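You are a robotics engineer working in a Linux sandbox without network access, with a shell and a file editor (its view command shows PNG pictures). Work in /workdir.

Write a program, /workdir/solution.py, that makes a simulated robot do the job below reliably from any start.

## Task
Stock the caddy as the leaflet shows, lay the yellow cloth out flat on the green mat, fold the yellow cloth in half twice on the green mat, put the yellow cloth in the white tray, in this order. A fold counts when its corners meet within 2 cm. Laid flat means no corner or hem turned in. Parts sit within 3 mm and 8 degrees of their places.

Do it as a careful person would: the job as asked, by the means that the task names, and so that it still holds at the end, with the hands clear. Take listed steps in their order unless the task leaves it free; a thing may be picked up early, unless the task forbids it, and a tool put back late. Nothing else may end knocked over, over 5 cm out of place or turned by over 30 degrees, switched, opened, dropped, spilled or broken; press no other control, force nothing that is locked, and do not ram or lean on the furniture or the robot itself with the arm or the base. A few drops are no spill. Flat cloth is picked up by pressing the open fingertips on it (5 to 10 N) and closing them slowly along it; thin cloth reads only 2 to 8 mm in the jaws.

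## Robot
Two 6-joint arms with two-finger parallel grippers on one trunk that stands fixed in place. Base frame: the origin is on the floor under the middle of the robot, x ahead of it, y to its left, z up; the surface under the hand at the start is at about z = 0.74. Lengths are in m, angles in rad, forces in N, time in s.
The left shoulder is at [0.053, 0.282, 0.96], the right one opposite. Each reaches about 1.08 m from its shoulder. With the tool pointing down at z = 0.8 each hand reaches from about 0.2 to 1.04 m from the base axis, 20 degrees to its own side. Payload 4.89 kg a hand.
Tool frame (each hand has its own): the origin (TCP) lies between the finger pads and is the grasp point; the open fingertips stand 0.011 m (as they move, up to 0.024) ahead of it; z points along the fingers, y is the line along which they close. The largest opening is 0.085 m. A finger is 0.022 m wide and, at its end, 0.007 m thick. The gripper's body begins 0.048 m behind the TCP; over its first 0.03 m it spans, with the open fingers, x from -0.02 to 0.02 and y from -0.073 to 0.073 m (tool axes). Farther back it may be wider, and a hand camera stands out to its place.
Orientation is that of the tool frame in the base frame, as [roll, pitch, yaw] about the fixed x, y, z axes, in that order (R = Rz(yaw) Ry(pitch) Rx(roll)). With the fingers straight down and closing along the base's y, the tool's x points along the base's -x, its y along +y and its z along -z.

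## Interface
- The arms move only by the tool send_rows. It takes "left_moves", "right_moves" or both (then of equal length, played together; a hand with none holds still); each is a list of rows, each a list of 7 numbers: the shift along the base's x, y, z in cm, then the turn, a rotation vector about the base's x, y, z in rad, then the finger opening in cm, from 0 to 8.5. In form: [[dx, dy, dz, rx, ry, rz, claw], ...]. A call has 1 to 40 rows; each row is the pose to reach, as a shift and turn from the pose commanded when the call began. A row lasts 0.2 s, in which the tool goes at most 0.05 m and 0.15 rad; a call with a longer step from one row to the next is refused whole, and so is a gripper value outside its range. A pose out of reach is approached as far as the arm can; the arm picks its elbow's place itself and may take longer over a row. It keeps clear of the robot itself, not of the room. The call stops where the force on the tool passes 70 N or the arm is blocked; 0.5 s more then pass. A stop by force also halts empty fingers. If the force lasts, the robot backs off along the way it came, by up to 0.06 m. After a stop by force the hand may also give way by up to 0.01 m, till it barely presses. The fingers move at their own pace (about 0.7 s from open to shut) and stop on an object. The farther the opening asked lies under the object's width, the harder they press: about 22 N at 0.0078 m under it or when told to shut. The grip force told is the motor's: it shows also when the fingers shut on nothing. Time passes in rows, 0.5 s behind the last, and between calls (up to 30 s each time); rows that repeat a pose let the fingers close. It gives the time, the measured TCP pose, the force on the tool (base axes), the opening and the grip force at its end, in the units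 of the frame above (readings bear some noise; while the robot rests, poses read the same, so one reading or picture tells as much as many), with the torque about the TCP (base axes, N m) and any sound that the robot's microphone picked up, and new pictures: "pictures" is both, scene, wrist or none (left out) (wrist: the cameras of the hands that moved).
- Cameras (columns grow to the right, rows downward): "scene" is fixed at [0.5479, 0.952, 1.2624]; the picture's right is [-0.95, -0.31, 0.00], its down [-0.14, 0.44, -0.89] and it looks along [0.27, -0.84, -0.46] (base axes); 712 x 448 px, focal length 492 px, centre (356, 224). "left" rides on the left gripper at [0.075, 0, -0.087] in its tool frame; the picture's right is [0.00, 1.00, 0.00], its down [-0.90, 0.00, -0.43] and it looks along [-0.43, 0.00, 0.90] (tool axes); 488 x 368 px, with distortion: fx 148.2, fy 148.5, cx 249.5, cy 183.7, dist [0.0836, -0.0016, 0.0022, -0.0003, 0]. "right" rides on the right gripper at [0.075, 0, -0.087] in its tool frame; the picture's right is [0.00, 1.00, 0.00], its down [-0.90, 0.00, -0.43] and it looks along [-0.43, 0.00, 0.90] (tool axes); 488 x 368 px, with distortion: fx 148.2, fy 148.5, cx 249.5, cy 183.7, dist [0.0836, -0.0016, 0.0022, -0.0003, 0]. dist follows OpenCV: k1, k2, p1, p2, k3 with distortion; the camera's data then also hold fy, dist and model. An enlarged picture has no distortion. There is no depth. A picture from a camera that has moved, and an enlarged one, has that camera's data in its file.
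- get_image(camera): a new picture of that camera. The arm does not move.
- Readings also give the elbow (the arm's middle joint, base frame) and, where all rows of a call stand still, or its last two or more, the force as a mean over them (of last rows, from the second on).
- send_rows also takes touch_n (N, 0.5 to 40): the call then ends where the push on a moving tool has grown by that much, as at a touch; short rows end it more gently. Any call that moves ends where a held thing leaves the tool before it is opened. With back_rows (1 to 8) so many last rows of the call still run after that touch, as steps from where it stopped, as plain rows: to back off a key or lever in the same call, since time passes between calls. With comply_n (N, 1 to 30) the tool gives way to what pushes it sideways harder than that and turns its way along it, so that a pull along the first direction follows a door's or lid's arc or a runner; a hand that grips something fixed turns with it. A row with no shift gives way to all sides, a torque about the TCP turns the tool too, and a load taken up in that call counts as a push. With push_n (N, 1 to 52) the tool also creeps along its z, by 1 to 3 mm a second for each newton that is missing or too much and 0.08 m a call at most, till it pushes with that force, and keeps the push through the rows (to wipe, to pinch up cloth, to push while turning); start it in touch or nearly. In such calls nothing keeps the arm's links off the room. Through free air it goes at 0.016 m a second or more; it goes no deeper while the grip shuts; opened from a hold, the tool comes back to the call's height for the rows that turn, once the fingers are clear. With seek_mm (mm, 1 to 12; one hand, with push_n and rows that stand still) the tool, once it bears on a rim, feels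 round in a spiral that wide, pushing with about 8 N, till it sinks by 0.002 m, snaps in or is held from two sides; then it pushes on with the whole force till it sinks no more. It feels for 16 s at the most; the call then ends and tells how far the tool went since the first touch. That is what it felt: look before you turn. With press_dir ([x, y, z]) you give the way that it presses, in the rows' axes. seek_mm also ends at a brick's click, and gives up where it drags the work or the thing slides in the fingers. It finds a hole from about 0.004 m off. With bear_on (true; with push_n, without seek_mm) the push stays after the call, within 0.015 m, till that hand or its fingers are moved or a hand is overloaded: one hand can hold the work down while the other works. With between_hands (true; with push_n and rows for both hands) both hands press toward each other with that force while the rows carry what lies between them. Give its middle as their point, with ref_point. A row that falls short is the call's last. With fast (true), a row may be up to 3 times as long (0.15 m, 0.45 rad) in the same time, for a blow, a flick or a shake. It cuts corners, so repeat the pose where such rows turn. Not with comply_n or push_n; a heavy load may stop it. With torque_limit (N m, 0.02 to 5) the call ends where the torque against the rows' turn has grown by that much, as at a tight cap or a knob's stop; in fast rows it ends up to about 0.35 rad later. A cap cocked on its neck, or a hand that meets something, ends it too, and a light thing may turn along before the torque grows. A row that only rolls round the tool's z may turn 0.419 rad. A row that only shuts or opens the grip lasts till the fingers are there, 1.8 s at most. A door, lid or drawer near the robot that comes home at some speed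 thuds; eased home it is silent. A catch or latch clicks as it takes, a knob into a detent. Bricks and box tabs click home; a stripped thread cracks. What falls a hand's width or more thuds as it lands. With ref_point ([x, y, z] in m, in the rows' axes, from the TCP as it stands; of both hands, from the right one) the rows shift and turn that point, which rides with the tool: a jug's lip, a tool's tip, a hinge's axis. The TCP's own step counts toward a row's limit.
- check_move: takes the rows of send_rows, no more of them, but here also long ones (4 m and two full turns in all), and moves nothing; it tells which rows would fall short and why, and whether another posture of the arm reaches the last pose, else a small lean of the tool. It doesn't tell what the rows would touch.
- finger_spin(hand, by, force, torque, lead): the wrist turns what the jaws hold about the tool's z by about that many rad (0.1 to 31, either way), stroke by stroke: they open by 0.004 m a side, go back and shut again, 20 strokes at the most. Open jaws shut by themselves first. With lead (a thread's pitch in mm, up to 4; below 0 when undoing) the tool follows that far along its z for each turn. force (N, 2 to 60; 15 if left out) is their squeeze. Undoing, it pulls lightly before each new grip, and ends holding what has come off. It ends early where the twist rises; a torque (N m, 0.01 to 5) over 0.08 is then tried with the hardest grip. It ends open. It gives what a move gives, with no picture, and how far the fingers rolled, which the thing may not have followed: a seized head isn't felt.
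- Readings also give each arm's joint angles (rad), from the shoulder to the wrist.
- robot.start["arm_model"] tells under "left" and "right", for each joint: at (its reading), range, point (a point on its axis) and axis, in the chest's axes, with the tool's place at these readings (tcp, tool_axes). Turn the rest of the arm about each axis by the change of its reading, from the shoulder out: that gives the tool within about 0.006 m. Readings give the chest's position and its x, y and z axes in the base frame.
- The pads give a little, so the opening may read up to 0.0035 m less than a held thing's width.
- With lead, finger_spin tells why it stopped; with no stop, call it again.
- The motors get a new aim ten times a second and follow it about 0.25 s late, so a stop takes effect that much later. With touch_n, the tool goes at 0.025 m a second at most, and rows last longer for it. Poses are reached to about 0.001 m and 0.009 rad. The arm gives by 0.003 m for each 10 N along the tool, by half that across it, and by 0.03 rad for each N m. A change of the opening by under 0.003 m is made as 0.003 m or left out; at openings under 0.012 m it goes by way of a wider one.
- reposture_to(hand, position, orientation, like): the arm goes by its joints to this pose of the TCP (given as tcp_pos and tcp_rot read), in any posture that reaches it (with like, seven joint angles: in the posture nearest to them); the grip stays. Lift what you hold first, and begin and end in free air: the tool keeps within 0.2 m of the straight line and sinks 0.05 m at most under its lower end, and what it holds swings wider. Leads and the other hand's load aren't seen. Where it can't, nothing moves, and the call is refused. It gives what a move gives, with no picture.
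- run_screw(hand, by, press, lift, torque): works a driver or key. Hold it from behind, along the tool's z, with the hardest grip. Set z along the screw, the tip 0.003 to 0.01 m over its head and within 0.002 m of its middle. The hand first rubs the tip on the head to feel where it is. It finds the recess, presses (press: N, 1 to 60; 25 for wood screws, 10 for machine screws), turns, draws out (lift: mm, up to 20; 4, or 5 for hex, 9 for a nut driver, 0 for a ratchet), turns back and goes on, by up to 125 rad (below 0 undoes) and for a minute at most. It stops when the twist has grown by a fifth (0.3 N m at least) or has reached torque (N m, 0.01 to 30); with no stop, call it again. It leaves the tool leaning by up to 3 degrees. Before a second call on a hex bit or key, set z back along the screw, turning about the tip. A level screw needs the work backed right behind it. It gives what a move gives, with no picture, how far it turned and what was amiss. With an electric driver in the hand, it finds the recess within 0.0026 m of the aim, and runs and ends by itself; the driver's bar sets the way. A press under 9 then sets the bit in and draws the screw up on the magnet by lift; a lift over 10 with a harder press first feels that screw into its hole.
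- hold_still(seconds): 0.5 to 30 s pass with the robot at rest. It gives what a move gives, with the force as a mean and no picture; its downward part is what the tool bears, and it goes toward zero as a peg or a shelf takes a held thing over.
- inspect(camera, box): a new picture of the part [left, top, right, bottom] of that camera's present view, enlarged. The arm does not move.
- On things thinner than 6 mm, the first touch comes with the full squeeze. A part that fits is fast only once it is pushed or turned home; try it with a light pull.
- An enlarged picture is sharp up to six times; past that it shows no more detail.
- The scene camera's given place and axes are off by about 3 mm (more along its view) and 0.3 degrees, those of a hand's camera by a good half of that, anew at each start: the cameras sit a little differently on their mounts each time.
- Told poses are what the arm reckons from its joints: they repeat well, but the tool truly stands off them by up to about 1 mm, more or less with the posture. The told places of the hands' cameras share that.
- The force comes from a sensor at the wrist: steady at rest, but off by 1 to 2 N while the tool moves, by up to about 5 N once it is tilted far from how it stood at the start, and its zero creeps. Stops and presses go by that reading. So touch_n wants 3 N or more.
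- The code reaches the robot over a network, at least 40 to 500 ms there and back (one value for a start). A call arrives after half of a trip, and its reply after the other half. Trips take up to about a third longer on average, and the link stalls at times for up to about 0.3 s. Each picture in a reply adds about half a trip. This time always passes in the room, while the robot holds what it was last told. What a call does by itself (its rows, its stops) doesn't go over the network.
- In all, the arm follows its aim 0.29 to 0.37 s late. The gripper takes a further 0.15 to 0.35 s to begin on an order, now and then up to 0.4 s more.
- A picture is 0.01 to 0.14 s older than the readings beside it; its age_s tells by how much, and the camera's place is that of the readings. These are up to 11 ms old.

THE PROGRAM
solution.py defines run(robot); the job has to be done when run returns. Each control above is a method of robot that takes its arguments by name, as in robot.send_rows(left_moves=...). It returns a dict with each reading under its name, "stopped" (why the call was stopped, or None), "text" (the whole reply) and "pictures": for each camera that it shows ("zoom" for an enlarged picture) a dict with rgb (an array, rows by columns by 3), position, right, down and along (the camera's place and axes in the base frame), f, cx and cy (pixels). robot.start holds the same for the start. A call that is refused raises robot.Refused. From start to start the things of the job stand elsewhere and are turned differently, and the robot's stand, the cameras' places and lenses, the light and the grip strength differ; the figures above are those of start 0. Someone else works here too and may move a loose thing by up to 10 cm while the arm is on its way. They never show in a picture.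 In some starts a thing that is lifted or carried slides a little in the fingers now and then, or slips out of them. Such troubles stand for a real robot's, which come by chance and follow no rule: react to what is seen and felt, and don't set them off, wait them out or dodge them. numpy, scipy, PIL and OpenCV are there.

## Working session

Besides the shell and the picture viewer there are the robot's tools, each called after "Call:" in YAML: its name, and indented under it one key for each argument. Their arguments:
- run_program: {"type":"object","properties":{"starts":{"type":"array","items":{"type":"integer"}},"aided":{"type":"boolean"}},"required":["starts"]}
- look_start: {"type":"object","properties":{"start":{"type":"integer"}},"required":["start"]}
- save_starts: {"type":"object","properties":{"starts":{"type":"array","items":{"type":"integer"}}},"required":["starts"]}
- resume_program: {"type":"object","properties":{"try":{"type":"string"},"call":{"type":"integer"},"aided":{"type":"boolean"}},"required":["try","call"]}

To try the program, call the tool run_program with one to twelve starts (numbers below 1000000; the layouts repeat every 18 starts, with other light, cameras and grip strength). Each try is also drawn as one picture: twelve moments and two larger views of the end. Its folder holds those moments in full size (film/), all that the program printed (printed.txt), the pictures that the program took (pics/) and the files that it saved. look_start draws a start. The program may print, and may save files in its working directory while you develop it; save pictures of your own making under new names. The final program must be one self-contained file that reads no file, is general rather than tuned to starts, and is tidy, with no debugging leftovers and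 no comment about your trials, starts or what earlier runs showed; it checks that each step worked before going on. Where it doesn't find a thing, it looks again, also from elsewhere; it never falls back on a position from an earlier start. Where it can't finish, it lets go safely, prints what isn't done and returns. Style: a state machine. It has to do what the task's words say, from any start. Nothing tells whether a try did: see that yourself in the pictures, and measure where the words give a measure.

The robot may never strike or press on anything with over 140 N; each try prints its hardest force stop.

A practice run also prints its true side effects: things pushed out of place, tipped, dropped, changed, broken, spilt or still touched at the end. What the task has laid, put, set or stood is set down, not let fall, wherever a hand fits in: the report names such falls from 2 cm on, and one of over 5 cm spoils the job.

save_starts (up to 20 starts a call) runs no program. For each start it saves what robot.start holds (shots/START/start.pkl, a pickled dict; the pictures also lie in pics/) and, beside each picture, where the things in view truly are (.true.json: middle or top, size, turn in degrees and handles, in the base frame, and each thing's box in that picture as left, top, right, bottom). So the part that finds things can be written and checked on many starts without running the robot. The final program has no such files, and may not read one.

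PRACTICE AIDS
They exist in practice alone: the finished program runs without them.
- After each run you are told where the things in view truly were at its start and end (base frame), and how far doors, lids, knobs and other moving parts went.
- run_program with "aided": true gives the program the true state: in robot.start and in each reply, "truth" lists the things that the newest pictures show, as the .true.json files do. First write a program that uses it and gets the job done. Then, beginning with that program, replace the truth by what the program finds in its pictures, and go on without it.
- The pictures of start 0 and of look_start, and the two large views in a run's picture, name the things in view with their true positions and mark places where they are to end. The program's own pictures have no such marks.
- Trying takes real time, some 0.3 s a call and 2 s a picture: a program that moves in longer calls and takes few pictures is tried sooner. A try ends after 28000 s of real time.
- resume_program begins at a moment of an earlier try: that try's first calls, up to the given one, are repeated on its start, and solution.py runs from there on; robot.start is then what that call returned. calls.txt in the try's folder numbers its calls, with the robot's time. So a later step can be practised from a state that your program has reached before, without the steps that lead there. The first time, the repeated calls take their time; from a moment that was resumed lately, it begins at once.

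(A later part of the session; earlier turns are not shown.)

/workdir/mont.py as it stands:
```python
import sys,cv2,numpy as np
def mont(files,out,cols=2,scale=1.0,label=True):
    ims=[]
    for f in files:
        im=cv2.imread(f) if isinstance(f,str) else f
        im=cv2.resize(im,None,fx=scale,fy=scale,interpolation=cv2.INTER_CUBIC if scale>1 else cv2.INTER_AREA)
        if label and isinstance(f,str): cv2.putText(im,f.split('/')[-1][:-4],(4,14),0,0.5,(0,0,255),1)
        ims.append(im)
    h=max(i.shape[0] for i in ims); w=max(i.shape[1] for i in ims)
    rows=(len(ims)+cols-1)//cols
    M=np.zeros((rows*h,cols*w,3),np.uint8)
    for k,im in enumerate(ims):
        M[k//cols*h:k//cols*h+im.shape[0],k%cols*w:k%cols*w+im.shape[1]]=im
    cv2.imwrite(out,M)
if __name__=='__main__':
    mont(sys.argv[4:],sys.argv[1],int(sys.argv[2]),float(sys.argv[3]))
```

```bash
cd /workdir && cat src/base.py src/colour.py src/sight.py src/main.py src/exp27.py src/clear.py
```

```text
import copy
import itertools
import math
import pickle, time  #dbg

import cv2
import numpy as np
from scipy import ndimage, optimize
from scipy.spatial.transform import Rotation

HANDS = ("left", "right")
SIDES = {"left": 1, "right": -1}
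TABLE_Z = 0.74
OPEN = 0.085
TIP = 0.0235            # the fingertips stand this far ahead of the TCP when nearly shut
CAMERA_IN_TOOL = np.array([0.075, 0.0, -0.087])
UP = np.array([0.0, 0.0, 1.0])
DOWN = [0, 0, -1]
QUARTER = math.pi / 2


_log = open("log.txt", "w")  #dbg
def log(*a):  #dbg
    with np.printoptions(precision=4, suppress=True, linewidth=200):  #dbg
        print(*[round(float(x), 4) if isinstance(x, (float, np.floating)) else x for x in a], file=_log, flush=True)  #dbg
class Failure(Exception):
    """A step could not be done."""


# ---------------------------------------------------------------- geometry

def vec(*values):
    return np.array(values, float)


def at(xy, z):
    return vec(xy[0], xy[1], z)


def length(v):
    return float(np.linalg.norm(v))


def unit(v):
    return np.asarray(v, float) / max(length(v), 1e-9)


def heading(angle):
    return vec(math.cos(angle), math.sin(angle))


def bearing(v):
    return math.atan2(v[1], v[0])


def across(v):
    return vec(-v[1], v[0])


def wrap(angle, period=2 * math.pi):
    return (angle + period / 2) % period - period / 2


def turn(rotvec):
    return Rotation.from_rotvec(np.asarray(rotvec, float)).as_matrix()


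def turn_between(a, b):
    return Rotation.from_matrix(b @ a.T).as_rotvec()


def box_points(low, high, *levels):
    return np.array([(x, y, z) for x in (low[0], high[0]) for y in (low[1], high[1]) for z in levels])


def plan_grid(low, high, z, cell):
    xs, ys = (np.arange(a, b, cell) for a, b in zip(low, high))
    return np.stack([*np.meshgrid(xs, ys, indexing="ij"), np.full((len(xs), len(ys)), z)], -1)


def tool(yaw=0.0, pitch=0.0):
    """Fingers down, closing across the heading `yaw` and leaning toward it by `pitch`."""
    return turn([0, 0, yaw]) @ turn([0, -pitch, 0]) @ np.diag([-1.0, 1.0, -1.0])


def leaned(rot, toward, angle):
    """The orientation `rot` with its fingers swung toward a level direction."""
    return turn(angle * unit(vec(toward[1], -toward[0], 0))) @ rot


def resting_place(hand):
    return vec(0.55, SIDES[hand] * 0.4, 1.0)


def fingertip(opening):
    """How far the fingertips stand ahead of the TCP at an opening."""
    return 0.024 - 0.057 + math.sqrt(0.057 ** 2 - (opening / 2 - 0.007) ** 2)


def finger_hull(opening):
    """Points on one finger and its links, in the tool frame."""
    half, tip = opening / 2, fingertip(opening)
    side = [(half, tip, 0.011), (half + 0.007, tip, 0.011), (half + 0.013, tip - 0.008, 0.011),
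            (half + 0.014, tip - 0.02, 0.011), (half + 0.016, tip - 0.036, 0.014), (half + 0.03, tip - 0.044, 0.012),
            (half + 0.031, tip - 0.054, 0.012), (0.067, -0.068, 0.012), (half + 0.004, tip - 0.042, 0.02)]
    return np.array([(s * x, y, z) for y, z, x in side for s in (-1, 0, 1)])


def hand_hull(opening):
    """Points on the fingers, the palm, the box beside it and the camera, in the tool frame."""
    finger = finger_hull(opening)
    finger = np.vstack([finger, (finger[3:-3] + finger[6:]) / 2])
    faces = (((-0.02, -0.035), (0.02, 0.035), -0.048), ((-0.035, -0.015), (0.035, 0.015), -0.062),
             ((-0.014, -0.069), (0.014, 0.069), -0.066), ((-0.058, -0.017), (-0.04, 0.017), -0.078),
             ((0.062, -0.014), (0.09, 0.014), -0.078), ((0.08, -0.014), (0.099, 0.014), -0.1))
    body = [(x, y, z) for low, high, z in faces
            for x, y in itertools.product(*(np.linspace(a, b, 2 + int((b - a) / 0.016)) for a, b in zip(low, high)))]
    return np.vstack([finger, finger * (1, -1, 1), body])


# ---------------------------------------------------------------- pictures

class View:
    """A picture with its camera's geometry."""

    def __init__(self, picture):
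        self.rgb = picture.get("rgb")
        self.position = vec(*picture["position"])
        self.axes = np.array([picture["right"], picture["down"], picture["along"]], float)
        self.focal = vec(picture["f"], picture.get("fy", picture["f"]))
        self.centre = vec(picture["cx"], picture["cy"])
        self.dist = picture.get("dist")

    def pixels(self, points):
        local = (np.asarray(points, float) - self.position) @ self.axes.T
        xy = local[..., :2] / np.maximum(local[..., 2:], 1e-3)
        if self.dist is not None:
            k1, k2, p1, p2 = self.dist[:4]
            xy = np.clip(xy, -3, 3)
            x, y = xy[..., 0], xy[..., 1]
            r2 = x * x + y * y
            gain = 1 + k1 * r2 + k2 * r2 * r2
            xy = np.stack([x * gain + 2 * p1 * x * y + p2 * (r2 + 2 * x * x),
                           y * gain + p1 * (r2 + 2 * y * y) + 2 * p2 * x * y], -1)
        return xy * self.focal + self.centre - 0.5

    def rays(self, pixels):
        xy = (np.asarray(pixels, float) + 0.5 - self.centre) / self.focal
        if self.dist is not None:
            xy = cv2.undistortPoints(xy.reshape(-1, 1, 2), np.eye(3), vec(*self.dist)).reshape(xy.shape)
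        return np.concatenate([xy, np.ones_like(xy[..., :1])], -1) @ self.axes

    def on_level(self, pixels, z):
        rays = self.rays(pixels)
        return self.position + rays * ((z - self.position[2]) / np.minimum(rays[..., 2:], -1e-3))

    def sample(self, points, layer=None):
        """The picture, or a layer drawn from it, at a grid of points; zero where they lie outside it."""
        uv = self.pixels(points).astype(np.float32)
        return cv2.remap(self.rgb if layer is None else layer, uv[..., 0], uv[..., 1], cv2.INTER_LINEAR)

    def shifted(self, error):
        """This view from a camera that is off by a shift and a turn, both in its own axes."""
        view = copy.copy(self)
        view.position, view.axes = self.position + error[:3] @ self.axes, turn(error[3:]).T @ self.axes
        return view


class Chart:
    """A picture redrawn as a plan of one level: rows run along x, columns along y."""

    def __init__(self, view, low, high, z, cell=0.001):
        self.low, self.cell = vec(*low), cell
        self.points = plan_grid(low, high, z, cell)
        self.rgb = view.sample(self.points)

    def outline(self, mask):
        """The outer edge of the largest patch of `mask`, as points of the base frame."""
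        contours, _ = cv2.findContours(mask.astype(np.uint8), cv2.RETR_EXTERNAL, cv2.CHAIN_APPROX_NONE)
        if not contours:
            return None
        return self.low + max(contours, key=cv2.contourArea)[:, 0, ::-1] * self.cell


# ---------------------------------------------------------------- the robot

class Rig:
    """The robot, moved by absolute poses."""

    UPPER_ARM, FOREARM, WRIST_SIDE, WRIST_LINK, WRIST_TO_TCP = 0.425, 0.392, 0.134, 0.1, 0.242

    def __init__(self, robot):
        self.robot = robot
        self.last = robot.start
        self.grip = {h: min(OPEN, self.width(h)) for h in HANDS}
        chest = vec(*robot.start["chest position"])
        self.shoulder = {h: chest + robot.start["arm_model"][h]["point"][0] for h in HANDS}
        self.ranges = {h: np.delete(robot.start["arm_model"][h]["range"], 2, 0) for h in HANDS}
        self.lens = {h: View(robot.start["pictures"][h]) for h in HANDS}
        self.mount = {h: self.lens[h].axes @ self.rot(h) for h in HANDS}
        self.error = {h: np.zeros(6) for h in HANDS}
        self.palette = {h: Palette(self.lens[h], SIDES[h]) for h in HANDS}
        self.scene = View(robot.start["pictures"]["scene"])  #dbg
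        self.calls, self.truth = 0, robot.start.get("truth")  #dbg

    def pos(self, hand):
        return vec(*self.last[hand + "_tcp_pos"])

    def rot(self, hand):
        return Rotation.from_euler("xyz", self.last[hand + "_tcp_rot"]).as_matrix()

    def width(self, hand):
        return self.last[hand + "_grip_width"]

    def force(self, hand):
        return vec(*self.last[hand + "_contact_force"])

    def wrist(self, hand, pos, rot):
        """For a pose: the forearm's end as seen from the shoulder, the arm's swing and the link that follows."""
        side = -SIDES[hand]
        centre = pos - self.WRIST_TO_TCP * rot[:, 2] - self.shoulder[hand]
        swing = bearing(centre) - math.asin(side * self.WRIST_SIDE / max(length(centre[:2]), 0.15))
        normal = at(across(heading(swing)), 0)
        link = unit(np.cross(rot[:, 2], normal))
        return centre - self.WRIST_LINK * link - side * self.WRIST_SIDE * normal, swing, link

    def joints(self, hand, pos, rot):
        """The six joint angles for a pose, in the posture that the arm starts in; None out of reach."""
        wrist, swing, link = self.wrist(hand, pos, rot)
        side, ahead, normal = -SIDES[hand], at(heading(swing), 0), at(across(heading(swing)), 0)
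        a, b, span = self.UPPER_ARM, self.FOREARM, length(wrist)
        if not 0.1 < span < a + b - 0.008:
            return None
        elbow = math.acos((span ** 2 - a * a - b * b) / (2 * a * b))
        lift = math.atan2(wrist @ ahead, wrist[2]) - math.atan2(b * math.sin(elbow), a + b * math.cos(elbow))
        return vec(swing, lift, elbow, lift + elbow + math.atan2(link[2], link @ ahead),
                   math.acos(side * rot[:, 2] @ normal), math.atan2(rot[:, 1] @ link, -rot[:, 0] @ link))

    def reaches(self, hand, pos, rot):
        angles = self.joints(hand, pos, rot)
        low, high = self.ranges[hand].T
        return angles is not None and bool(np.all((angles > low + 0.05) & (angles < high - 0.05)))

    def within_reach(self, hand, pos, rot):
        """The orientation nearest to `rot`, leaning outward, in which the hand reaches `pos`."""
        outward = (pos - self.shoulder[hand])[:2]
        for angle in np.arange(0, 1.0, 0.02):
            if self.reaches(hand, pos, leaned(rot, outward, angle)):
                return leaned(rot, outward, angle)
        return rot

    def move(self, step=0.045, swing=0.13, grip_step=1.0, hold=0, **options):
        """Takes left= and right= lists of (position, orientation, opening); None keeps a value."""
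        ways = {h: options.pop(h) for h in HANDS if h in options}
        now = {h: (self.pos(h), self.rot(h), self.grip[h]) for h in ways}
        base = dict(now)
        path = {h: [] for h in ways}
        for goals in zip(*ways.values()):
            goal = {h: tuple(a if b is None else b for a, b in zip(now[h], g)) for h, g in zip(ways, goals)}
            spin = {h: turn_between(now[h][1], goal[h][1]) for h in ways}
            count = max(1, *(math.ceil(max(length(goal[h][0] - now[h][0]) / step, length(spin[h]) / swing,
                                           abs(goal[h][2] - now[h][2]) / grip_step) - 1e-6) for h in ways))
            for h in ways:
                (p, r, g), (p1, _, g1) = now[h], goal[h]
                path[h] += [(p + t * (p1 - p), turn(t * spin[h]) @ r, g + t * (g1 - g))
                            for t in np.arange(1, count + 1) / count]
            now = goal
        for h in ways:
            path[h] += path[h][-1:] * hold
        for first in range(0, len(path[next(iter(ways))]), 40):
            rows = {}
            for h in ways:
                part = path[h][first:first + 40]
                rows[h + "_moves"] = [[*map(float, 100 * (p - base[h][0])), *map(float, turn_between(base[h][1], r)),
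                                       float(np.clip(100 * g, 0, 100 * OPEN))] for p, r, g in part]
                base[h], self.grip[h] = part[-1], part[-1][2]
            self.last = self.robot.send_rows(**rows, **options)
            self.note(ways)  #dbg
            if self.last["stopped"]:
                break
        return self.last["stopped"]

    def note(self, hands):  #dbg
        self.calls += 1; L = self.last  #dbg
        extra = [l[:150] for l in L["text"].split("\n") if not l.startswith(("left_", "right_", "chest", "time", "left joints", "right joints"))]  #dbg
        log(f"  #{self.calls} t={L['time']}", *[f"{h[0]}:{L[h+'_tcp_pos']} F{L[h+'_contact_force']} w{L[h+'_grip_width']} g{L[h+'_finger_force']}" for h in hands], *extra)  #dbg
    def camera(self, hand, pos=None, rot=None):
        """The hand's camera, without a picture, at the present or a given pose."""
        pos, rot = (self.pos(hand), self.rot(hand)) if pos is None else (pos, rot)
        lens, axes = self.lens[hand], self.mount[hand] @ rot.T
        return View(dict(position=pos + rot @ CAMERA_IN_TOOL, right=axes[0], down=axes[1], along=axes[2],
                         f=lens.focal[0], fy=lens.focal[1], cx=lens.centre[0], cy=lens.centre[1], dist=lens.dist))

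    def zoom(self, camera, points, tag=""):
        """An enlarged picture that holds the given points, with its pixels sorted by colour."""
        view = self.scene if camera == "scene" else self.camera(camera)
        size = vec(*(self.scene if camera == "scene" else self.lens[camera]).rgb.shape[1::-1])
        uv = np.clip(view.pixels(points).reshape(-1, 2), 0, size)
        middle = (uv.min(0) + uv.max(0)) / 2
        half = size / 2 * np.clip((np.ptp(uv, axis=0) / size).max(), 1 / 6, 1)
        middle = np.clip(middle, half, size - half)
        reply = self.robot.inspect(camera=camera, box=[int(round(v)) for v in (*(middle - half), *(middle + half))])
        self.calls += 1; self.truth = reply.get("truth")  #dbg
        pickle.dump(dict(pic=reply["pictures"]["zoom"], truth=self.truth, camera=camera, error=self.error.get(camera), last={k: v for k, v in self.last.items() if k not in ("pictures", "truth")}), open(f"z{self.calls:03d}_{tag}.pkl", "wb"))  #dbg
        log(f"  #{self.calls} zoom {camera} {tag}")  #dbg
        if camera == "scene": return None  #dbg
        view = View(reply["pictures"]["zoom"]).shifted(self.error[camera])
        view.clear = np.ones(view.rgb.shape[:2], np.float32)
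        for side in (1, -1):
            finger = finger_hull(self.width(camera)) * (1.15, side, 1)
            outline = view.pixels(self.pos(camera) + finger[finger[:, 2] > -0.06] @ self.rot(camera).T)
            cv2.fillConvexPoly(view.clear, cv2.convexHull(np.int32(outline)), 0)
        view.clear = cv2.erode(view.clear, np.ones((7, 7)))
        view.shares = {name: share * view.clear for name, share in self.palette[camera].shares(view.rgb).items()}
        return view
def true_thing(rig, name):  #dbg
    return next((t for t in rig.truth or [] if t["name"] == name), None)  #dbg


# ---------------------------------------------------------------- colours

class Palette:
    """Sorts a camera's pixels by their tint against the bare bench. Gloss may wash a tint out."""

    # log red/green, log blue/green, log brightness; palest part of the tint; spread of the hue, of the brightness
    TINTS = {
        "bench": (0.0, 0.01, -0.2, 1, 0.06, 0.35), "floor": (-0.08, 0.12, -0.7, 0.3, 0.07, 0.3),
        "white": (-0.05, 0.1, 0.27, 0.8, 0.05, 0.1), "black": (-0.01, 0.03, -1.8, 1, 0.13, 0.45),
        "mat": (-0.47, -0.06, -0.45, 0.6, 0.045, 0.35), "green": (-0.62, -0.36, -0.75, 0.38, 0.055, 0.45),
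        "orange": (0.65, -0.6, -0.6, 0.5, 0.09, 0.5), "red": (0.92, -0.05, -0.85, 0.5, 0.07, 0.5),
        "blue": (-0.52, 0.66, -0.75, 0.45, 0.09, 0.5), "yellow": (0.07, -0.82, -0.4, 0.4, 0.07, 0.5),
        "pink": (0.38, 0.18, -0.45, 0.6, 0.06, 0.4), "purple": (0.35, 0.68, -0.8, 0.4, 0.06, 0.45),
    }

    def __init__(self, view, side):
        ys = sorted((0.2 * side, 0.55 * side))
        pixels = Chart(view, (0.66, ys[0]), (1.0, ys[1]), TABLE_Z, 0.003).rgb.reshape(-1, 3)
        self.bench = np.median(pixels[pixels.min(1) > 45], 0).astype(np.float32)

    def tint(self, rgb):
        shade = np.log((rgb.astype(np.float32) + 8) / (self.bench + 8))
        return np.stack([shade[..., 0] - shade[..., 1], shade[..., 2] - shade[..., 1], shade.mean(-1)], -1)

    def shares(self, rgb):
        """For each colour, how likely each pixel is to be of it."""
        red, blue, light = cv2.split(self.tint(rgb))
        odds = {}
        for name, (r, b, level, palest, hue_spread, spread) in self.TINTS.items():
            part = np.clip((red * r + blue * b) / (r * r + b * b), palest, 1.1)
            miss = ((red - part * r) ** 2 + (blue - part * b) ** 2) / hue_spread ** 2 + ((light - level) / spread) ** 2
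            odds[name] = np.exp(-0.5 * miss)
        total = sum(odds.values()) + 1e-6
        return {name: value / total for name, value in odds.items()}


# ---------------------------------------------------------------- the mat, the tray and the cloth in pictures

SIDE = 0.295            # of the cloth
MAT_Z, TRAY_Z, RIM_Z = 0.742, 0.744, 0.765
MAT_HALF = vec(0.19, 0.185)
TRAY_HALF = 0.11


def find_mat(view, palette):
    """The mat's middle and the x of the bench's front edge before it; None where they don't show whole."""
    chart = Chart(view, (0.45, -0.5), (1.25, 0.45), MAT_Z)
    outline = chart.outline(view.sample(chart.points, view.shares["mat"]) > 0.5)
    if outline is None:
        return None
    low, high = np.percentile(outline, (5, 95), axis=0)
    log('MAT', low, high, high - low)  #dbg
    if np.abs(high - low - 2 * MAT_HALF).max() > 0.015:
        return None
    strip = Chart(view, (low[0] - 0.12, low[1]), (low[0] - 0.008, high[1]), TABLE_Z, 0.0005)
    rise = np.median(ndimage.gaussian_filter1d(palette.tint(strip.rgb)[..., 2], 2, axis=0, order=1), axis=1)
    rise *= ndimage.minimum_filter1d(view.sample(strip.points, view.clear).min(1), 21)
    return ((low + high) / 2, strip.points[rise.argmax(), 0, 0] - 0.002) if rise.max() > 0.02 else None


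class Tray:
    """Found by its rim, which is brighter than what lies just outside it."""

    def __init__(self, view, palette, low, high):
        chart = Chart(view, low, high, RIM_Z, 0.0015)
        tint = palette.tint(chart.rgb)
        light = tint[..., 2] + tint[..., 1].clip(-0.1, 0.1)
        seen = view.sample(chart.points, view.clear) > 0.99
        size = light.shape[::-1]
        rim, gap, run = round((TRAY_HALF - 0.0025) / chart.cell), 4, round(1.7 * TRAY_HALF / chart.cell)
        self.score = 0
        for yaw in np.arange(-QUARTER / 2, QUARTER / 2, 0.02):
            warp = cv2.getRotationMatrix2D((size[0] / 2, size[1] / 2), -math.degrees(yaw), 1)
            level, valid = (cv2.warpAffine(np.float32(layer), warp, size) for layer in (light, seen))
            sides = []
            for axis, way in ((0, 1), (0, -1), (1, 1), (1, -1)):
                step = np.clip(level - np.roll(level, -way * gap, axis), -0.1, 0.12)
                step *= (valid > 0.99) & (np.roll(valid, -way * gap, axis) > 0.99)
                sides.append(np.roll(ndimage.uniform_filter1d(step, run, 1 - axis), -way * rim, axis))
            total = (np.mean(sides, 0) + np.min(sides, 0)) / 0.24
            if total.max() > self.score:
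                row, column = np.unravel_index(total.argmax(), total.shape)
                place = cv2.invertAffineTransform(warp) @ vec(column, row, 1)
                self.score, self.middle, self.yaw = float(total.max()), chart.low + place[::-1] * chart.cell, yaw

    def outside(self, points):
        """How far points lie outside its rim."""
        return np.abs((points - self.middle) @ turn(self.yaw * UP)[:2, :2]).max(-1) - TRAY_HALF


def fit_line(points):
    """The middle, the direction and the scatter of points that follow each other along a line."""
    middle = points.mean(0)
    direction = np.linalg.svd(points - middle, full_matrices=False)[2][0]
    direction *= np.sign(direction @ (points[-1] - points[0]))
    return middle, direction, float(np.std((points - middle) @ across(direction)))


def crossing(p, a, q, b):
    return p + a * ((q - p) @ across(b)) / (a @ across(b))


class Outline:
    """The cloth's outer edge seen from above: a point for each millimetre, counterclockwise."""

    def __init__(self, chart, palette):
        red, blue, light = cv2.split(palette.tint(chart.rgb))
        yellow = (blue < -0.35) & (abs(red - 0.16) < 0.28) & (light > -1.9)
        edge = chart.outline(ndimage.binary_opening(yellow))
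        self.area = 0 if edge is None else cv2.contourArea(np.float32(edge), oriented=True)
        if abs(self.area) < 0.004:
            raise Failure("the cloth doesn't show")
        edge = ndimage.gaussian_filter1d(edge if self.area > 0 else edge[::-1], 1.0, axis=0, mode="wrap")
        run = np.r_[0, np.cumsum(np.linalg.norm(np.roll(edge, -1, 0) - edge, axis=1))]
        marks = np.arange(0, run[-1], 0.001)
        self.points = np.stack([np.interp(marks, run[:-1], values, period=run[-1]) for values in edge.T], 1)
        self.area = abs(self.area)
        self.middle = cv2.convexHull(np.float32(self.points))[:, 0].mean(0).astype(float)

    def line(self, index, way, first, last):
        """The line through the stretch that lies from `first` to `last` mm past a point."""
        return fit_line(self.points[(index + way * np.arange(first, last)) % len(self.points)])

    def gap(self, point):
        return float(np.linalg.norm(self.points - point, axis=1).min())

    def corners(self):
        ahead, behind = (np.roll(self.points, shift, 0) - self.points for shift in (-15, 15))
        sine = ahead[:, 0] * behind[:, 1] - ahead[:, 1] * behind[:, 0]
        angle = np.arctan2(sine, (ahead * behind).sum(1)) % (2 * math.pi)
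        sharpest = (angle == ndimage.minimum_filter1d(angle, 31, mode="wrap")) & (angle < 2.4)
        return [Corner(self, index) for index in np.flatnonzero(sharpest)]


class Corner:
    """A point of an outline. Its flaw tells how unlike a true corner of the cloth it is."""

    def __init__(self, outline, index):
        (p, a, rough_a), (q, b, rough_b) = (outline.line(index, way, 5, 32) for way in (1, -1))
        self.index = index
        self.angle = math.acos(np.clip(a @ b, -1, 1))
        self.tip = crossing(p, a, q, b) if math.sin(self.angle) > 0.3 else outline.points[index]
        self.blunt = outline.gap(self.tip)
        self.flaw = abs(self.angle - QUARTER) / 0.15 + self.blunt / 0.0015 + (rough_a + rough_b) / 0.0006
    def __repr__(s): return f"C({s.tip.round(3)} a{math.degrees(s.angle):.0f} b{s.blunt*1000:.1f} f{s.flaw:.1f})"  #dbg


class Sheet:
    """An outline taken as four sides. Corners go by (1 far or -1 near, 1 left or -1 right)."""

    ROUND = ((1, -1), (1, 1), (-1, 1), (-1, -1))

    def __init__(self, outline):
        box = cv2.boxPoints(cv2.minAreaRect(np.float32(outline.points))).astype(float)
        box = sorted(box, key=lambda p: wrap(bearing(p - box.mean(0)) - QUARTER))
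        marks = [np.linalg.norm(outline.points - p, axis=1).argmin() for p in box]
        runs = [(b - a) % len(outline.points) for a, b in zip(marks, np.roll(marks, -1))]
        if min(runs) < 60:
            raise Failure("the cloth doesn't lie square")
        sides = [outline.line(mark, 1, run // 8, run - run // 8) for mark, run in zip(marks, runs)]
        tips = [crossing(*sides[k - 1][:2], *sides[k][:2]) for k in range(4)]
        self.corner = dict(zip(self.ROUND, tips))
        self.middle = np.mean(tips, 0)
        self.lengths = np.linalg.norm(np.roll(tips, -1, 0) - tips, axis=1)     # far, left, near, right
        nearest = [min(outline.corners(), key=lambda corner: length(corner.tip - tip)) for tip in tips]
        self.near = nearest  #dbg
        self.creased = next((tip for tip, corner in zip(tips, nearest)
                             if max(outline.gap(tip) - 0.002, corner.blunt) > 0.0055 or corner.angle > 1.95), None)
        square = SIDE / 2 * np.array(self.ROUND)
        spin = turn(np.mean([wrap(bearing(tip - self.middle) - bearing(p)) for tip, p in zip(tips, square)]) * UP)
        self.short = [max(outline.gap(tip), outline.gap(self.middle + spin[:2, :2] @ p)) for tip, p in zip(tips, square)]
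        self.gaps = [outline.gap(tip) for tip in tips]  #dbg
        self.rough = max(scatter for _, _, scatter in sides)
    def __repr__(s): return f"Sheet({s.middle.round(3)} L{(s.lengths*1000).round()} b{[round(c.blunt*1000,1) for c in s.near]} a{[round(math.degrees(c.angle)) for c in s.near]} g{np.round(np.array(s.gaps)*1000,1)} s{np.round(np.array(s.short)*1000,1)} r{s.rough*1000:.1f})"  #dbg


# ---------------------------------------------------------------- the job

PATIENCE = 12           # failed steps after which a job is given up
PATIENCE = 4  #dbg


def carry_out(job, refusal):
    """Runs a job's states to their end. A failed state leads to its recovery; tells whether it got there."""
    state, failures = job.begin, 0
    while state:
        log("STATE", state.__name__, job.rig.last["time"])  #dbg
        try:
            following = state()
        except (Failure, refusal) as why:
            failures += 1
            print(f"{state.__name__}: {why}")
            log("FAIL", state.__name__, why); Hands(job.rig).side("fail")  #dbg
            following = job.recover
        if failures > PATIENCE + 2 or (failures > PATIENCE and following != job.recover):
            return False
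        state = following
    return True


def run(robot):
    rig = Rig(robot)
    jobs = Stocking(rig), ClothWork(rig)
    for job in jobs:
        if not carry_out(job, robot.Refused):
            print("Not done:", ", ".join(step for job in jobs for step in job.missing()))
            return
    print("All done.")


class Smooth(ClothWork):
    def see(self, tag):
        self.sheet = sheet = Sheet(self.mat_outline(tag))
        c = np.array(true_thing(self.rig, 'yellow cloth')['own_corners'])
        tips = [sheet.corner[k] for k in Sheet.ROUND]
        own = [c[np.linalg.norm(c[:, :2] - t, axis=1).argmin()] for t in tips]
        mid = np.mean(own, 0)
        log('SEE', tag, 'true in', np.array([1000 * (0.2098 - length((o - mid)[:2])) for o in own]).round(), 'z', np.array([1000 * (o[2] - 0.743) for o in own]).round(), true_thing(self.rig, 'yellow cloth')['top_z'], sheet)
        if sheet.lengths.min() < 0.26 or sheet.rough > 0.004: raise Failure('not a sheet')
        return sheet

    def sweep(self, tag):
        sheet = self.see(tag); n = 0
        for key, gap in zip(Sheet.ROUND, sheet.gaps):
            if gap > 0.005:
                hand = "left" if key[1] > 0 else "right"; n += 1
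                if hand == 'right': self.hands.go(left=[self.hands.park('left')])
                else: self.hands.go(right=[self.hands.park('right')])
                log('WIPE', key); self.hands.unfurl(hand, sheet.corner[key], unit(sheet.corner[key] - sheet.middle))
        return n

    def check_flat(self):
        hands = self.hands
        if self.sweep('flat'): self.see('wiped')
        sheet = self.sheet
        spots = {h: (sheet.corner[-1, s] - 0.026 * unit(sheet.corner[-1, s] - sheet.middle), s * QUARTER / 2) for h, s in SIDES.items()}
        hands.go(**{h: [(at(spots[h][0] - (0.04, 0), 0.93), tool())] for h in HANDS})
        try: hands.pinch(**spots)
        except Failure as e: log('nopinch')
        hands.go(**{h: [(at(spots[h][0], MAT_Z + 0.008), self.rig.rot(h))] for h in spots})
        hands.release(*spots)
        if self.sweep('dog0') and self.sweep('dog1'): self.see('end')


def run(robot):
    global PATIENCE
    PATIENCE = 1
    rig = Rig(robot)
    job = Smooth(rig)
    try:
        clear_items(rig)
        print(carry_out(job, robot.Refused))
    except Exception as e:
        import traceback; log(traceback.format_exc()); print(repr(e)[:200])


def clear_items(rig):
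    rig.move(left=[(vec(0.7, 0.2, 1.1), tool(), OPEN)])
    rig.zoom('left', box_points((0.5, -0.3), (1.1, 0.7), 0.74))
    T = {t['name']: t for t in rig.robot.start['truth']}; T.update({t['name']: t for t in rig.truth})
    my = T['green mat']['top'][1]; mx = T['green mat']['top'][0]
    things = [t for n, t in T.items() if n.split()[-1] in ('blower', 'dropper', 'tube', 'loupe', 'pack', 'tub', 'brush')]
    P = lambda t: np.array(t.get('middle') or t.get('centre'))
    k = 0
    for t in sorted(things, key=lambda t: -P(t)[2]):
        p = P(t)
        if p[1] > my + 0.31: continue
        others = np.array([P(o)[:2] for o in things if o is not t and not o.get('gone')])
        yaw = max(np.arange(-1.5, 1.6, 0.25), key=lambda y: min(np.linalg.norm(others - (p[:2] + s * d * across(heading(y))), axis=1).min() for s in (1, -1) for d in (0.04, 0.06)))
        z = max(p[2] + 0.005, 2 * p[2] - 0.74 - 0.04); goal = vec(mx - 0.17 + 0.09 * (k % 3), my + 0.72 + 0.1 * (k // 3)); k += 1; t['gone'] = True
        rig.move(left=[(at(p, 0.95), tool(yaw), 0.075), (at(p, z), None, None), (None, None, 0)], hold=1)
        rig.move(left=[(at(p, z + 0.14), None, None), (at(goal, z + 0.14), tool(), None), (at(goal, z + 0.002), None, None), (None, None, 0.075), (at(goal, 0.95), None, None)])
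    rig.move(left=[(vec(0.7, 0.2, 1.05), tool(), OPEN)])
```

```bash
cd /workdir && python3 sm.py 043 5,7,9,10,13,16,2,12 | cut -c1-330; grep ^SEE runs/043_start*/log.txt | cut -c1-330; cat sm.py zl.py
```

```text
== 5 
  HEM 1.0 | PINCH 0.0023 | oh 88,79,70,54,51,47,44 | C y0.087 a86 b0.8 d0.35 | EDGE 0.0017 1.45 0.0103 | SPAN PC 0.3572 | oh 68,69,70,67,64,58,51,46 | C y-0.027 a73 b2.9 d0.30 | EDGE 0.0017 1.45 0.012 | SPAN 0.2754 True | oh 55,54,51,49,48,46 | C y-0.22 a58 b3.7 d0.10 | FAIL third_corner the cloth hangs bunched | 
  HEM 4.9 | PINCH 0.002 | oh 61,49,44 | C y-0.02 a64 b1.4 d0.26 | oh 64,44 | C y0.002 a57 b2.6 d0.25 | oh 72,52,39 | C y-0.012 a81 b3.1 d0.26 | oh 24 | C y-0.003 a62 b0.7 d0.22 | FAIL first_corner the cloth hangs bunched
== 7 
  HEM 1.2 | PINCH 0.0026 | oh 96,80,60,34 | C y0.135 a80 b2.5 d0.33 | EDGE 0.0016 1.35 0.0003 | SPAN PC 0.333 | oh 71,71,67,62,54,48,43 | C y0.003 a74 b3.4 d0.28 | EDGE 0.0016 1.45 0.0086 | SPAN 0.2496 True | oh 59,57,55,51,49,49,48,46 | C y-0.117 a98 b2.5 d0.27 | EDGE 0.0019 1.45 0.012 | SPAN 0.2603 True | SEE flat true in [ 4.
  HEM 0.5 | PINCH 0.0019 | oh 91,76,69,62,53,50,46 | C y0.023 a142 b0.6 d0.34 | oh 89,77,63,56,51,50,46 | C y-0.014 a138 b0.5 d0.33 | oh 86,74,64,56,50,47,44 | C y-0.045 a121 b0.1 d0.18 | FAIL first_corner the cloth hangs bunched
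== 9 
  HEM 1.1 | PINCH 0.0023 | oh 94,81,62,58,55,51,43 | C y0.05 a80 b1.1 d0.34 | EDGE 0.0017 1.45 0.0088 | SPAN PC 0.3514 | oh 67,67,62,54,48,43 | C y0.01 a77 b3.0 d0.28 | EDGE 0.002 1.45 0.0089 | SPAN 0.2622 True | oh 63,58,57,55,54,50,46 | C y-0.054 a77 b3.3 d0.28 | EDGE 0.0017 1.45 0.0118 | SPAN 0.2775 True | SEE flat true in [ 
== 10 
  HEM 2.3 | PINCH 0.0036 | oh 18 | C y-0.03 a78 b3.8 d0.21 | FAIL first_corner the cloth hangs bunched | 
  HEM 0.8 | PINCH 0.0099 | oh 60,60,52,48,41 | C y-0.021 a112 b1.2 d0.27 | oh 61,52,47,41 | C y0.032 a97 b3.4 d0.26 | oh 76,57,53,45 | C y0. a88 b1.9 d0.28 | oh 31 | C y0.02 a70 b3.1 d0.23 | FAIL first_corner the cloth hangs bunched
== 13 
  HEM 3.8 | PINCH 0.0029 | oh 98,94,75,74,54,39 | C y0.013 a85 b2.5 d0.35 | EDGE 0.0015 1.45 0.0053 | SPAN PC 0.3662 | oh 72,74,71,65,60,54,48,43 | C y0.076 a75 b2.5 d0.29 | EDGE 0.002 1.45 0.0093 | SPAN 0.2623 True | oh 45 | C y0.029 a110 b0.7 d0.26 | EDGE 0.0029 1.45 0.0109 | SPAN 0.2521 True | SEE flat true in [14. -1. 43. -1
== 16 
  HEM -0.3 | PINCH 0.0117 | oh 92,70,49,41 | C y0.123 a63 b0.3 d0.32 | oh 80,75,58,55,53,47,45 | C y0.069 a82 b1.3 d0.33 | EDGE 0.0021 1.45 0.0106 | SPAN PC 0.3383 | oh 77,76,72,67,64,59,52,46 | C y0.002 a77 b3.1 d0.29 | EDGE 0.0021 1.45 0.0119 | SPAN 0.2484 True | oh 68,62,58,55,51,48,44 | C y-0.17 a92 b2.5 d0.28 | EDGE 0.0021 
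== 2 
  HEM 0.8 | PINCH 0.0032 | oh 86,77,79,63,45 | C y0.061 a87 b3.8 d0.34 | EDGE 0.0019 1.45 0.011 | SPAN PC 0.3294 | oh 68,70,68,64,59,53,51,45 | C y0.067 a86 b1.7 d0.27 | EDGE 0.0019 1.45 0.011 | SPAN 0.2121 True | oh 51,51,48,49,49,50,50,49,47,45 | C y-0.113 a88 b3.5 d0.28 | EDGE 0.0019 1.45 0.0108 | SPAN 0.2696 True | SEE flat 
== 12 
  HEM 2.9 | PINCH 0.0027 | oh 85,74,60,55,52,53,47,44 | C y0.04 a77 b2.2 d0.33 | EDGE 0.0015 1.45 0.0099 | SPAN PC 0.3419 | oh 49,48,46 | C y-0.103 a74 b3.2 d0.26 | EDGE 0.002 1.35 0.0119 | SPAN 0.2637 True | oh 54,56,51,47,42 | C y-0.044 a66 b5.0 d0.28 | EDGE 0.0015 1.45 0.008 | SPAN 0.2717 True | SEE flat true in [ 0. -2. 2. 1
runs/043_start12/log.txt:SEE flat true in [ 0. -2.  2.  1.] z [2. 0. 0. 0.] 0.747 Sheet([ 0.815 -0.018] L[296. 294. 298. 292.] b[1.6, 1.2, 1.3, 2.0] a[84, 93, 96, 85] g[1.1 2.1 5.4 0.6] s[1.1 2.1 5.4 1.8] r0.8)
runs/043_start12/log.txt:SEE wiped true in [ 0. -2.  2.  1.] z [2. 0. 0. 0.] 0.747 Sheet([ 0.815 -0.017] L[297. 295. 298. 292.] b[1.5, 1.2, 1.2, 1.7] a[84, 92, 94, 86] g[1.  2.3 5.1 0.5] s[1.  2.3 5.1 2. ] r0.7)
runs/043_start12/log.txt:SEE dog0 true in [4. 2. 7. 7.] z [2. 0. 0. 0.] 0.754 Sheet([ 0.804 -0.009] L[293. 296. 301. 291.] b[1.6, 1.1, 0.2, 1.4] a[84, 94, 129, 101] g[ 0.7  1.4 16.7  6.1] s[ 0.7  2.7 16.7  7.6] r0.5)
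runs/043_start12/log.txt:SEE dog1 true in [ 6.  3. 21.  6.] z [2. 0. 0. 0.] 0.753 Sheet([0.773 0.02 ] L[294. 294. 292. 294.] b[2.3, 1.4, 0.5, 2.2] a[82, 93, 136, 96] g[ 0.3  2.9 15.6  5.3] s[ 0.3  4.1 16.2  7.5] r0.7)
runs/043_start12/log.txt:SEE end true in [ 8.  3. 22.  6.] z [ 2. -2. -2. -2.] 0.751 Sheet([0.753 0.039] L[291. 298. 298. 292.] b[2.6, 1.1, 0.1, 1.8] a[82, 95, 127, 99] g[ 0.1  3.2 18.1  5.1] s[ 0.6  4.5 18.1  7.5] r0.6)
runs/043_start13/log.txt:SEE flat true in [14. -1. 43. -1.] z [0. 0. 0. 0.] 0.753 Sheet([0.855 0.047] L[296. 294. 297. 293.] b[0.9, 1.2, 0.8, 2.0] a[97, 90, 128, 84] g[ 1.   1.1 29.9  1.3] s[ 1.6  1.4 29.9  2.1] r0.6)
runs/043_start13/log.txt:SEE wiped true in [14. -1. 43. -1.] z [0. 0. 0. 0.] 0.748 Sheet([0.854 0.047] L[295. 297. 298. 294.] b[1.1, 1.6, 0.7, 2.5] a[96, 89, 132, 83] g[ 1.   1.  32.2  1.3] s[ 1.   1.3 32.2  1.3] r0.5)
runs/043_start13/log.txt:SEE dog0 true in [16.  4. 44.  5.] z [0. 0. 0. 0.] 0.752 Sheet([0.845 0.056] L[294. 296. 300. 292.] b[0.8, 1.0, 0.6, 2.1] a[96, 94, 124, 97] g[ 1.   0.2 33.7  5.2] s[ 1.   2.8 33.7  7.9] r1.1)
runs/043_start13/log.txt:SEE dog1 true in [15.  3. 43.  5.] z [0. 0. 0. 0.] 0.751 Sheet([0.844 0.056] L[293. 297. 300. 291.] b[1.1, 0.7, 0.8, 1.9] a[97, 96, 127, 95] g[ 1.2  0.6 34.1  4. ] s[ 1.2  2.8 34.1  6.9] r0.9)
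runs/043_start13/log.txt:SEE end true in [15.  3. 43.  5.] z [0. 0. 0. 0.] 0.751 Sheet([0.844 0.056] L[293. 297. 299. 291.] b[0.9, 0.6, 0.9, 1.9] a[97, 96, 127, 94] g[ 1.2  0.5 33.8  4.1] s[ 1.2  2.7 33.8  6.9] r0.9)
runs/043_start16/log.txt:SEE flat true in [2. 1. 4. 2.] z [0. 0. 4. 0.] 0.75 Sheet([ 0.866 -0.061] L[296. 293. 297. 295.] b[2.8, 1.1, 1.7, 1.1] a[86, 114, 93, 87] g[0.8 9.6 6.4 2. ] s[2.1 9.6 7.  3.9] r0.9)
runs/043_start16/log.txt:SEE wiped true in [ 0. -1.  1. -0.] z [0. 0. 4. 0.] 0.747 Sheet([ 0.865 -0.06 ] L[297. 298. 298. 295.] b[3.2, 2.6, 1.8, 2.2] a[87, 99, 91, 85] g[1.3 5.6 2.2 1.4] s[1.3 5.6 2.2 2.9] r0.6)
runs/043_start16/log.txt:SEE dog0 true in [ 7.  5. 21.  7.] z [0. 0. 0. 0.] 0.762 Sheet([ 0.856 -0.053] L[295. 292. 298. 297.] b[2.2, 2.4, 2.4, 1.8] a[89, 101, 101, 98] g[ 1.5  5.8 22.5  8. ] s[ 1.5  7.  23.4  8. ] r1.0)
runs/043_start16/log.txt:SEE dog1 true in [ 6.  3. 19.  6.] z [0. 0. 0. 0.] 0.758 Sheet([ 0.848 -0.029] L[296. 273. 297. 286.] b[2.4, 3.0, 2.5, 1.1] a[88, 99, 88, 89] g[1.3 5.8 1.2 3. ] s[ 7.1 14.5 13.2  3.2] r0.5)
runs/043_start16/log.txt:SEE end true in [ 6.  1. 18.  5.] z [0. 0. 0. 0.] 0.758 Sheet([ 0.846 -0.028] L[298. 276. 297. 291.] b[2.0, 3.2, 4.2, 0.8] a[90, 95, 91, 92] g[1.6 3.9 2.6 3.2] s[ 5.  10.3 12.9  3.2] r0.5)
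runs/043_start2/log.txt:SEE flat true in [3. 0. 4. 2.] z [0. 0. 0. 1.] 0.747 Sheet([ 0.813 -0.017] L[294. 291. 295. 296.] b[1.4, 1.8, 1.5, 2.3] a[97, 91, 95, 87] g[3.5 2.5 7.  0.3] s[3.5 4.8 7.4 0.5] r0.7)
runs/043_start2/log.txt:SEE wiped true in [3. 0. 4. 2.] z [0. 0. 0. 1.] 0.747 Sheet([ 0.814 -0.018] L[294. 291. 295. 296.] b[1.5, 1.8, 1.7, 2.3] a[98, 90, 93, 88] g[3.8 2.1 6.6 0.5] s[3.8 4.7 6.8 0.5] r0.7)
runs/043_start2/log.txt:SEE dog0 true in [10.  2. 23.  8.] z [0. 0. 0. 0.] 0.757 Sheet([ 0.807 -0.014] L[292. 295. 297. 293.] b[1.7, 2.1, 1.3, 1.4] a[96, 90, 126, 100] g[ 3.4  2.2 24.2  5.4] s[ 3.4  4.7 24.2  8.2] r0.9)
runs/043_start2/log.txt:SEE dog1 true in [10.  3. 31.  7.] z [0. 0. 0. 0.] 0.752 Sheet([0.778 0.014] L[294. 290. 290. 296.] b[1.8, 3.0, 0.9, 1.6] a[95, 88, 129, 102] g[ 4.5  3.6 19.3  5. ] s[ 4.5  7.7 21.3  7.9] r0.8)
runs/043_start2/log.txt:SEE end true in [10.  3. 29.  6.] z [ 0. -2.  0. -2.] 0.751 Sheet([0.76  0.031] L[290. 293. 294. 295.] b[1.8, 1.9, 0.9, 1.4] a[94, 95, 123, 103] g[ 3.8  4.1 19.3  5.8] s[ 3.8  7.6 19.3  8.5] r1.1)
runs/043_start7/log.txt:SEE flat true in [ 4. -1. 10.  1.] z [0. 3. 0. 0.] 0.753 Sheet([ 0.86  -0.011] L[297. 283. 296. 297.] b[1.6, 0.7, 5.1, 1.3] a[97, 90, 98, 86] g[3.  0.7 4.9 0.8] s[3.3 4.4 9.2 2.9] r0.7)
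runs/043_start7/log.txt:SEE dog0 true in [10.  4. 20.  9.] z [0. 1. 0. 0.] 0.759 Sheet([ 0.847 -0.005] L[287. 299. 300. 290.] b[1.8, 0.2, 1.6, 2.6] a[96, 97, 112, 94] g[ 2.2  3.  24.6  5.3] s[ 3.3  6.1 24.6  9.2] r0.9)
runs/043_start7/log.txt:SEE dog1 true in [10.  4. 25.  8.] z [0. 2. 0. 0.] 0.753 Sheet([0.822 0.018] L[289. 283. 297. 299.] b[1.8, 0.5, 0.3, 2.4] a[95, 95, 130, 94] g[ 2.7  3.2 12.5  9.6] s[ 4.9  8.7 16.4  9.6] r1.1)
runs/043_start7/log.txt:SEE end true in [11.  5. 28.  7.] z [ 0.  2.  1. -2.] 0.753 Sheet([0.811 0.038] L[287. 259. 297. 281.] b[1.4, 0.5, 2.7, 1.6] a[96, 92, 83, 85] g[2.4 2.9 0.6 3. ] s[12.4 19.6 18.9  5.7] r0.7)
runs/043_start9/log.txt:SEE flat true in [ 0. -2.  2.  1.] z [0. 0. 3. 0.] 0.748 Sheet([0.867 0.026] L[296. 295. 297. 292.] b[1.9, 1.9, 0.5, 1.6] a[93, 90, 93, 90] g[2.3 2.2 3.1 0.2] s[3.1 2.4 3.1 0.8] r0.7)
runs/043_start9/log.txt:SEE dog0 true in [ 4.  1. 10.  9.] z [0. 0. 0. 0.] 0.755 Sheet([0.862 0.03 ] L[295. 297. 299. 291.] b[1.3, 0.9, 0.2, 1.0] a[94, 93, 135, 106] g[ 2.   1.7 19.2  7. ] s[ 2.2  2.6 19.2  8.9] r0.4)
runs/043_start9/log.txt:SEE dog1 true in [ 3.  1. 12.  6.] z [0. 0. 0. 0.] 0.755 Sheet([0.837 0.056] L[295. 293. 297. 293.] b[1.0, 1.2, 0.5, 1.3] a[96, 93, 126, 104] g[ 2.2  1.4 11.   6.6] s[ 2.2  2.9 11.   6.6] r0.7)
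runs/043_start9/log.txt:SEE end true in [ 3.  1. 10.  6.] z [ 0.  0. -2.  0.] 0.751 Sheet([0.82  0.073] L[295. 293. 297. 294.] b[1.2, 1.3, 0.8, 1.1] a[93, 92, 123, 105] g[ 1.7  1.2 10.3  6. ] s[ 2.   2.5 10.3  6. ] r0.7)
# sm.py run starts : compact summary
import sys,re
for s in sys.argv[2].split(','):
    out=[];oh=[]
    for l in open(f'runs/{sys.argv[1]}_start{s}/log.txt'):
        l=l.rstrip()
        if l.startswith('overhang'): oh.append(str(round(1000*float(l.split()[1])))); continue
        if l.startswith(('  #','   cloth','MAT','BENCH','TRAY')): continue
        if l.startswith('STATE'):
            if l.split()[1] in sys.argv[3:]: out.append('\n   ['+l[6:]+']')
            continue
        if oh: out.append('oh '+','.join(oh)); oh=[]
        if l.startswith('HEM '): out.append('\n  HEM %.1f'%float(l.split()[1])); continue
        if l.startswith('CORNER'): m=re.search(r'(-?[\d.]+) *\] (a\d+ b[\d.]+).*\) ([\d.]+)',l); out.append(f'C y{m[1]} {m[2]} d{float(m[3]):.2f}'); continue
        if l.startswith('RES'): out.append('\n   '+re.sub(r'\[\[.*\]\]','',l)); continue
        l=re.sub(r"['{}:]|left'|right'",'',l); l=re.sub(r' +',' ',l)
        out.append(l[:110])
    print('==',s,' | '.join(out))
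# zl.py run width cols starts tags : pictures in order; of a run of equal tags only the first and last
import sys,glob,pickle,cv2,numpy as np
from mont import mont
run,W,cols=sys.argv[1],int(sys.argv[2]),int(sys.argv[3]); ims=[]
tags=sys.argv[5].split(',')
for s in sys.argv[4].split(','):
    fs=sorted(glob.glob(f'runs/{run}_start{s}/z*.pkl'),key=lambda f:int(f.split('/')[-1][1:].split('_')[0])); tg=[f.split('/')[-1].split('_',1)[1][:-4] for f in fs]
    for i,(f,t) in enumerate(zip(fs,tg)):
        last=i+1==len(fs) or tg[i+1]!=t; first=i==0 or tg[i-1]!=t
        if not (t in tags or (t+'-' in tags and last) or (t+'+' in tags and (first or last))): continue
        im=pickle.load(open(f,'rb'))['pic']['rgb'][:,:,::-1].copy()
        if im.shape[1]>500: im=im[:,62:650]
        im=cv2.resize(im,(W,int(W*0.762)),interpolation=cv2.INTER_AREA)
        cv2.putText(im,f"{s} {f.split('/')[-1][1:-4]}",(3,14),0,0.45,(0,0,255),1); ims.append(im)
mont(ims,'tmp/m.png',cols,1.0)
```

```bash
cd /workdir && python3 zl.py 043 300 6 12,13,16,2,7,9 flat,wiped,trailleft-,laid
```

```text
(no output)
```

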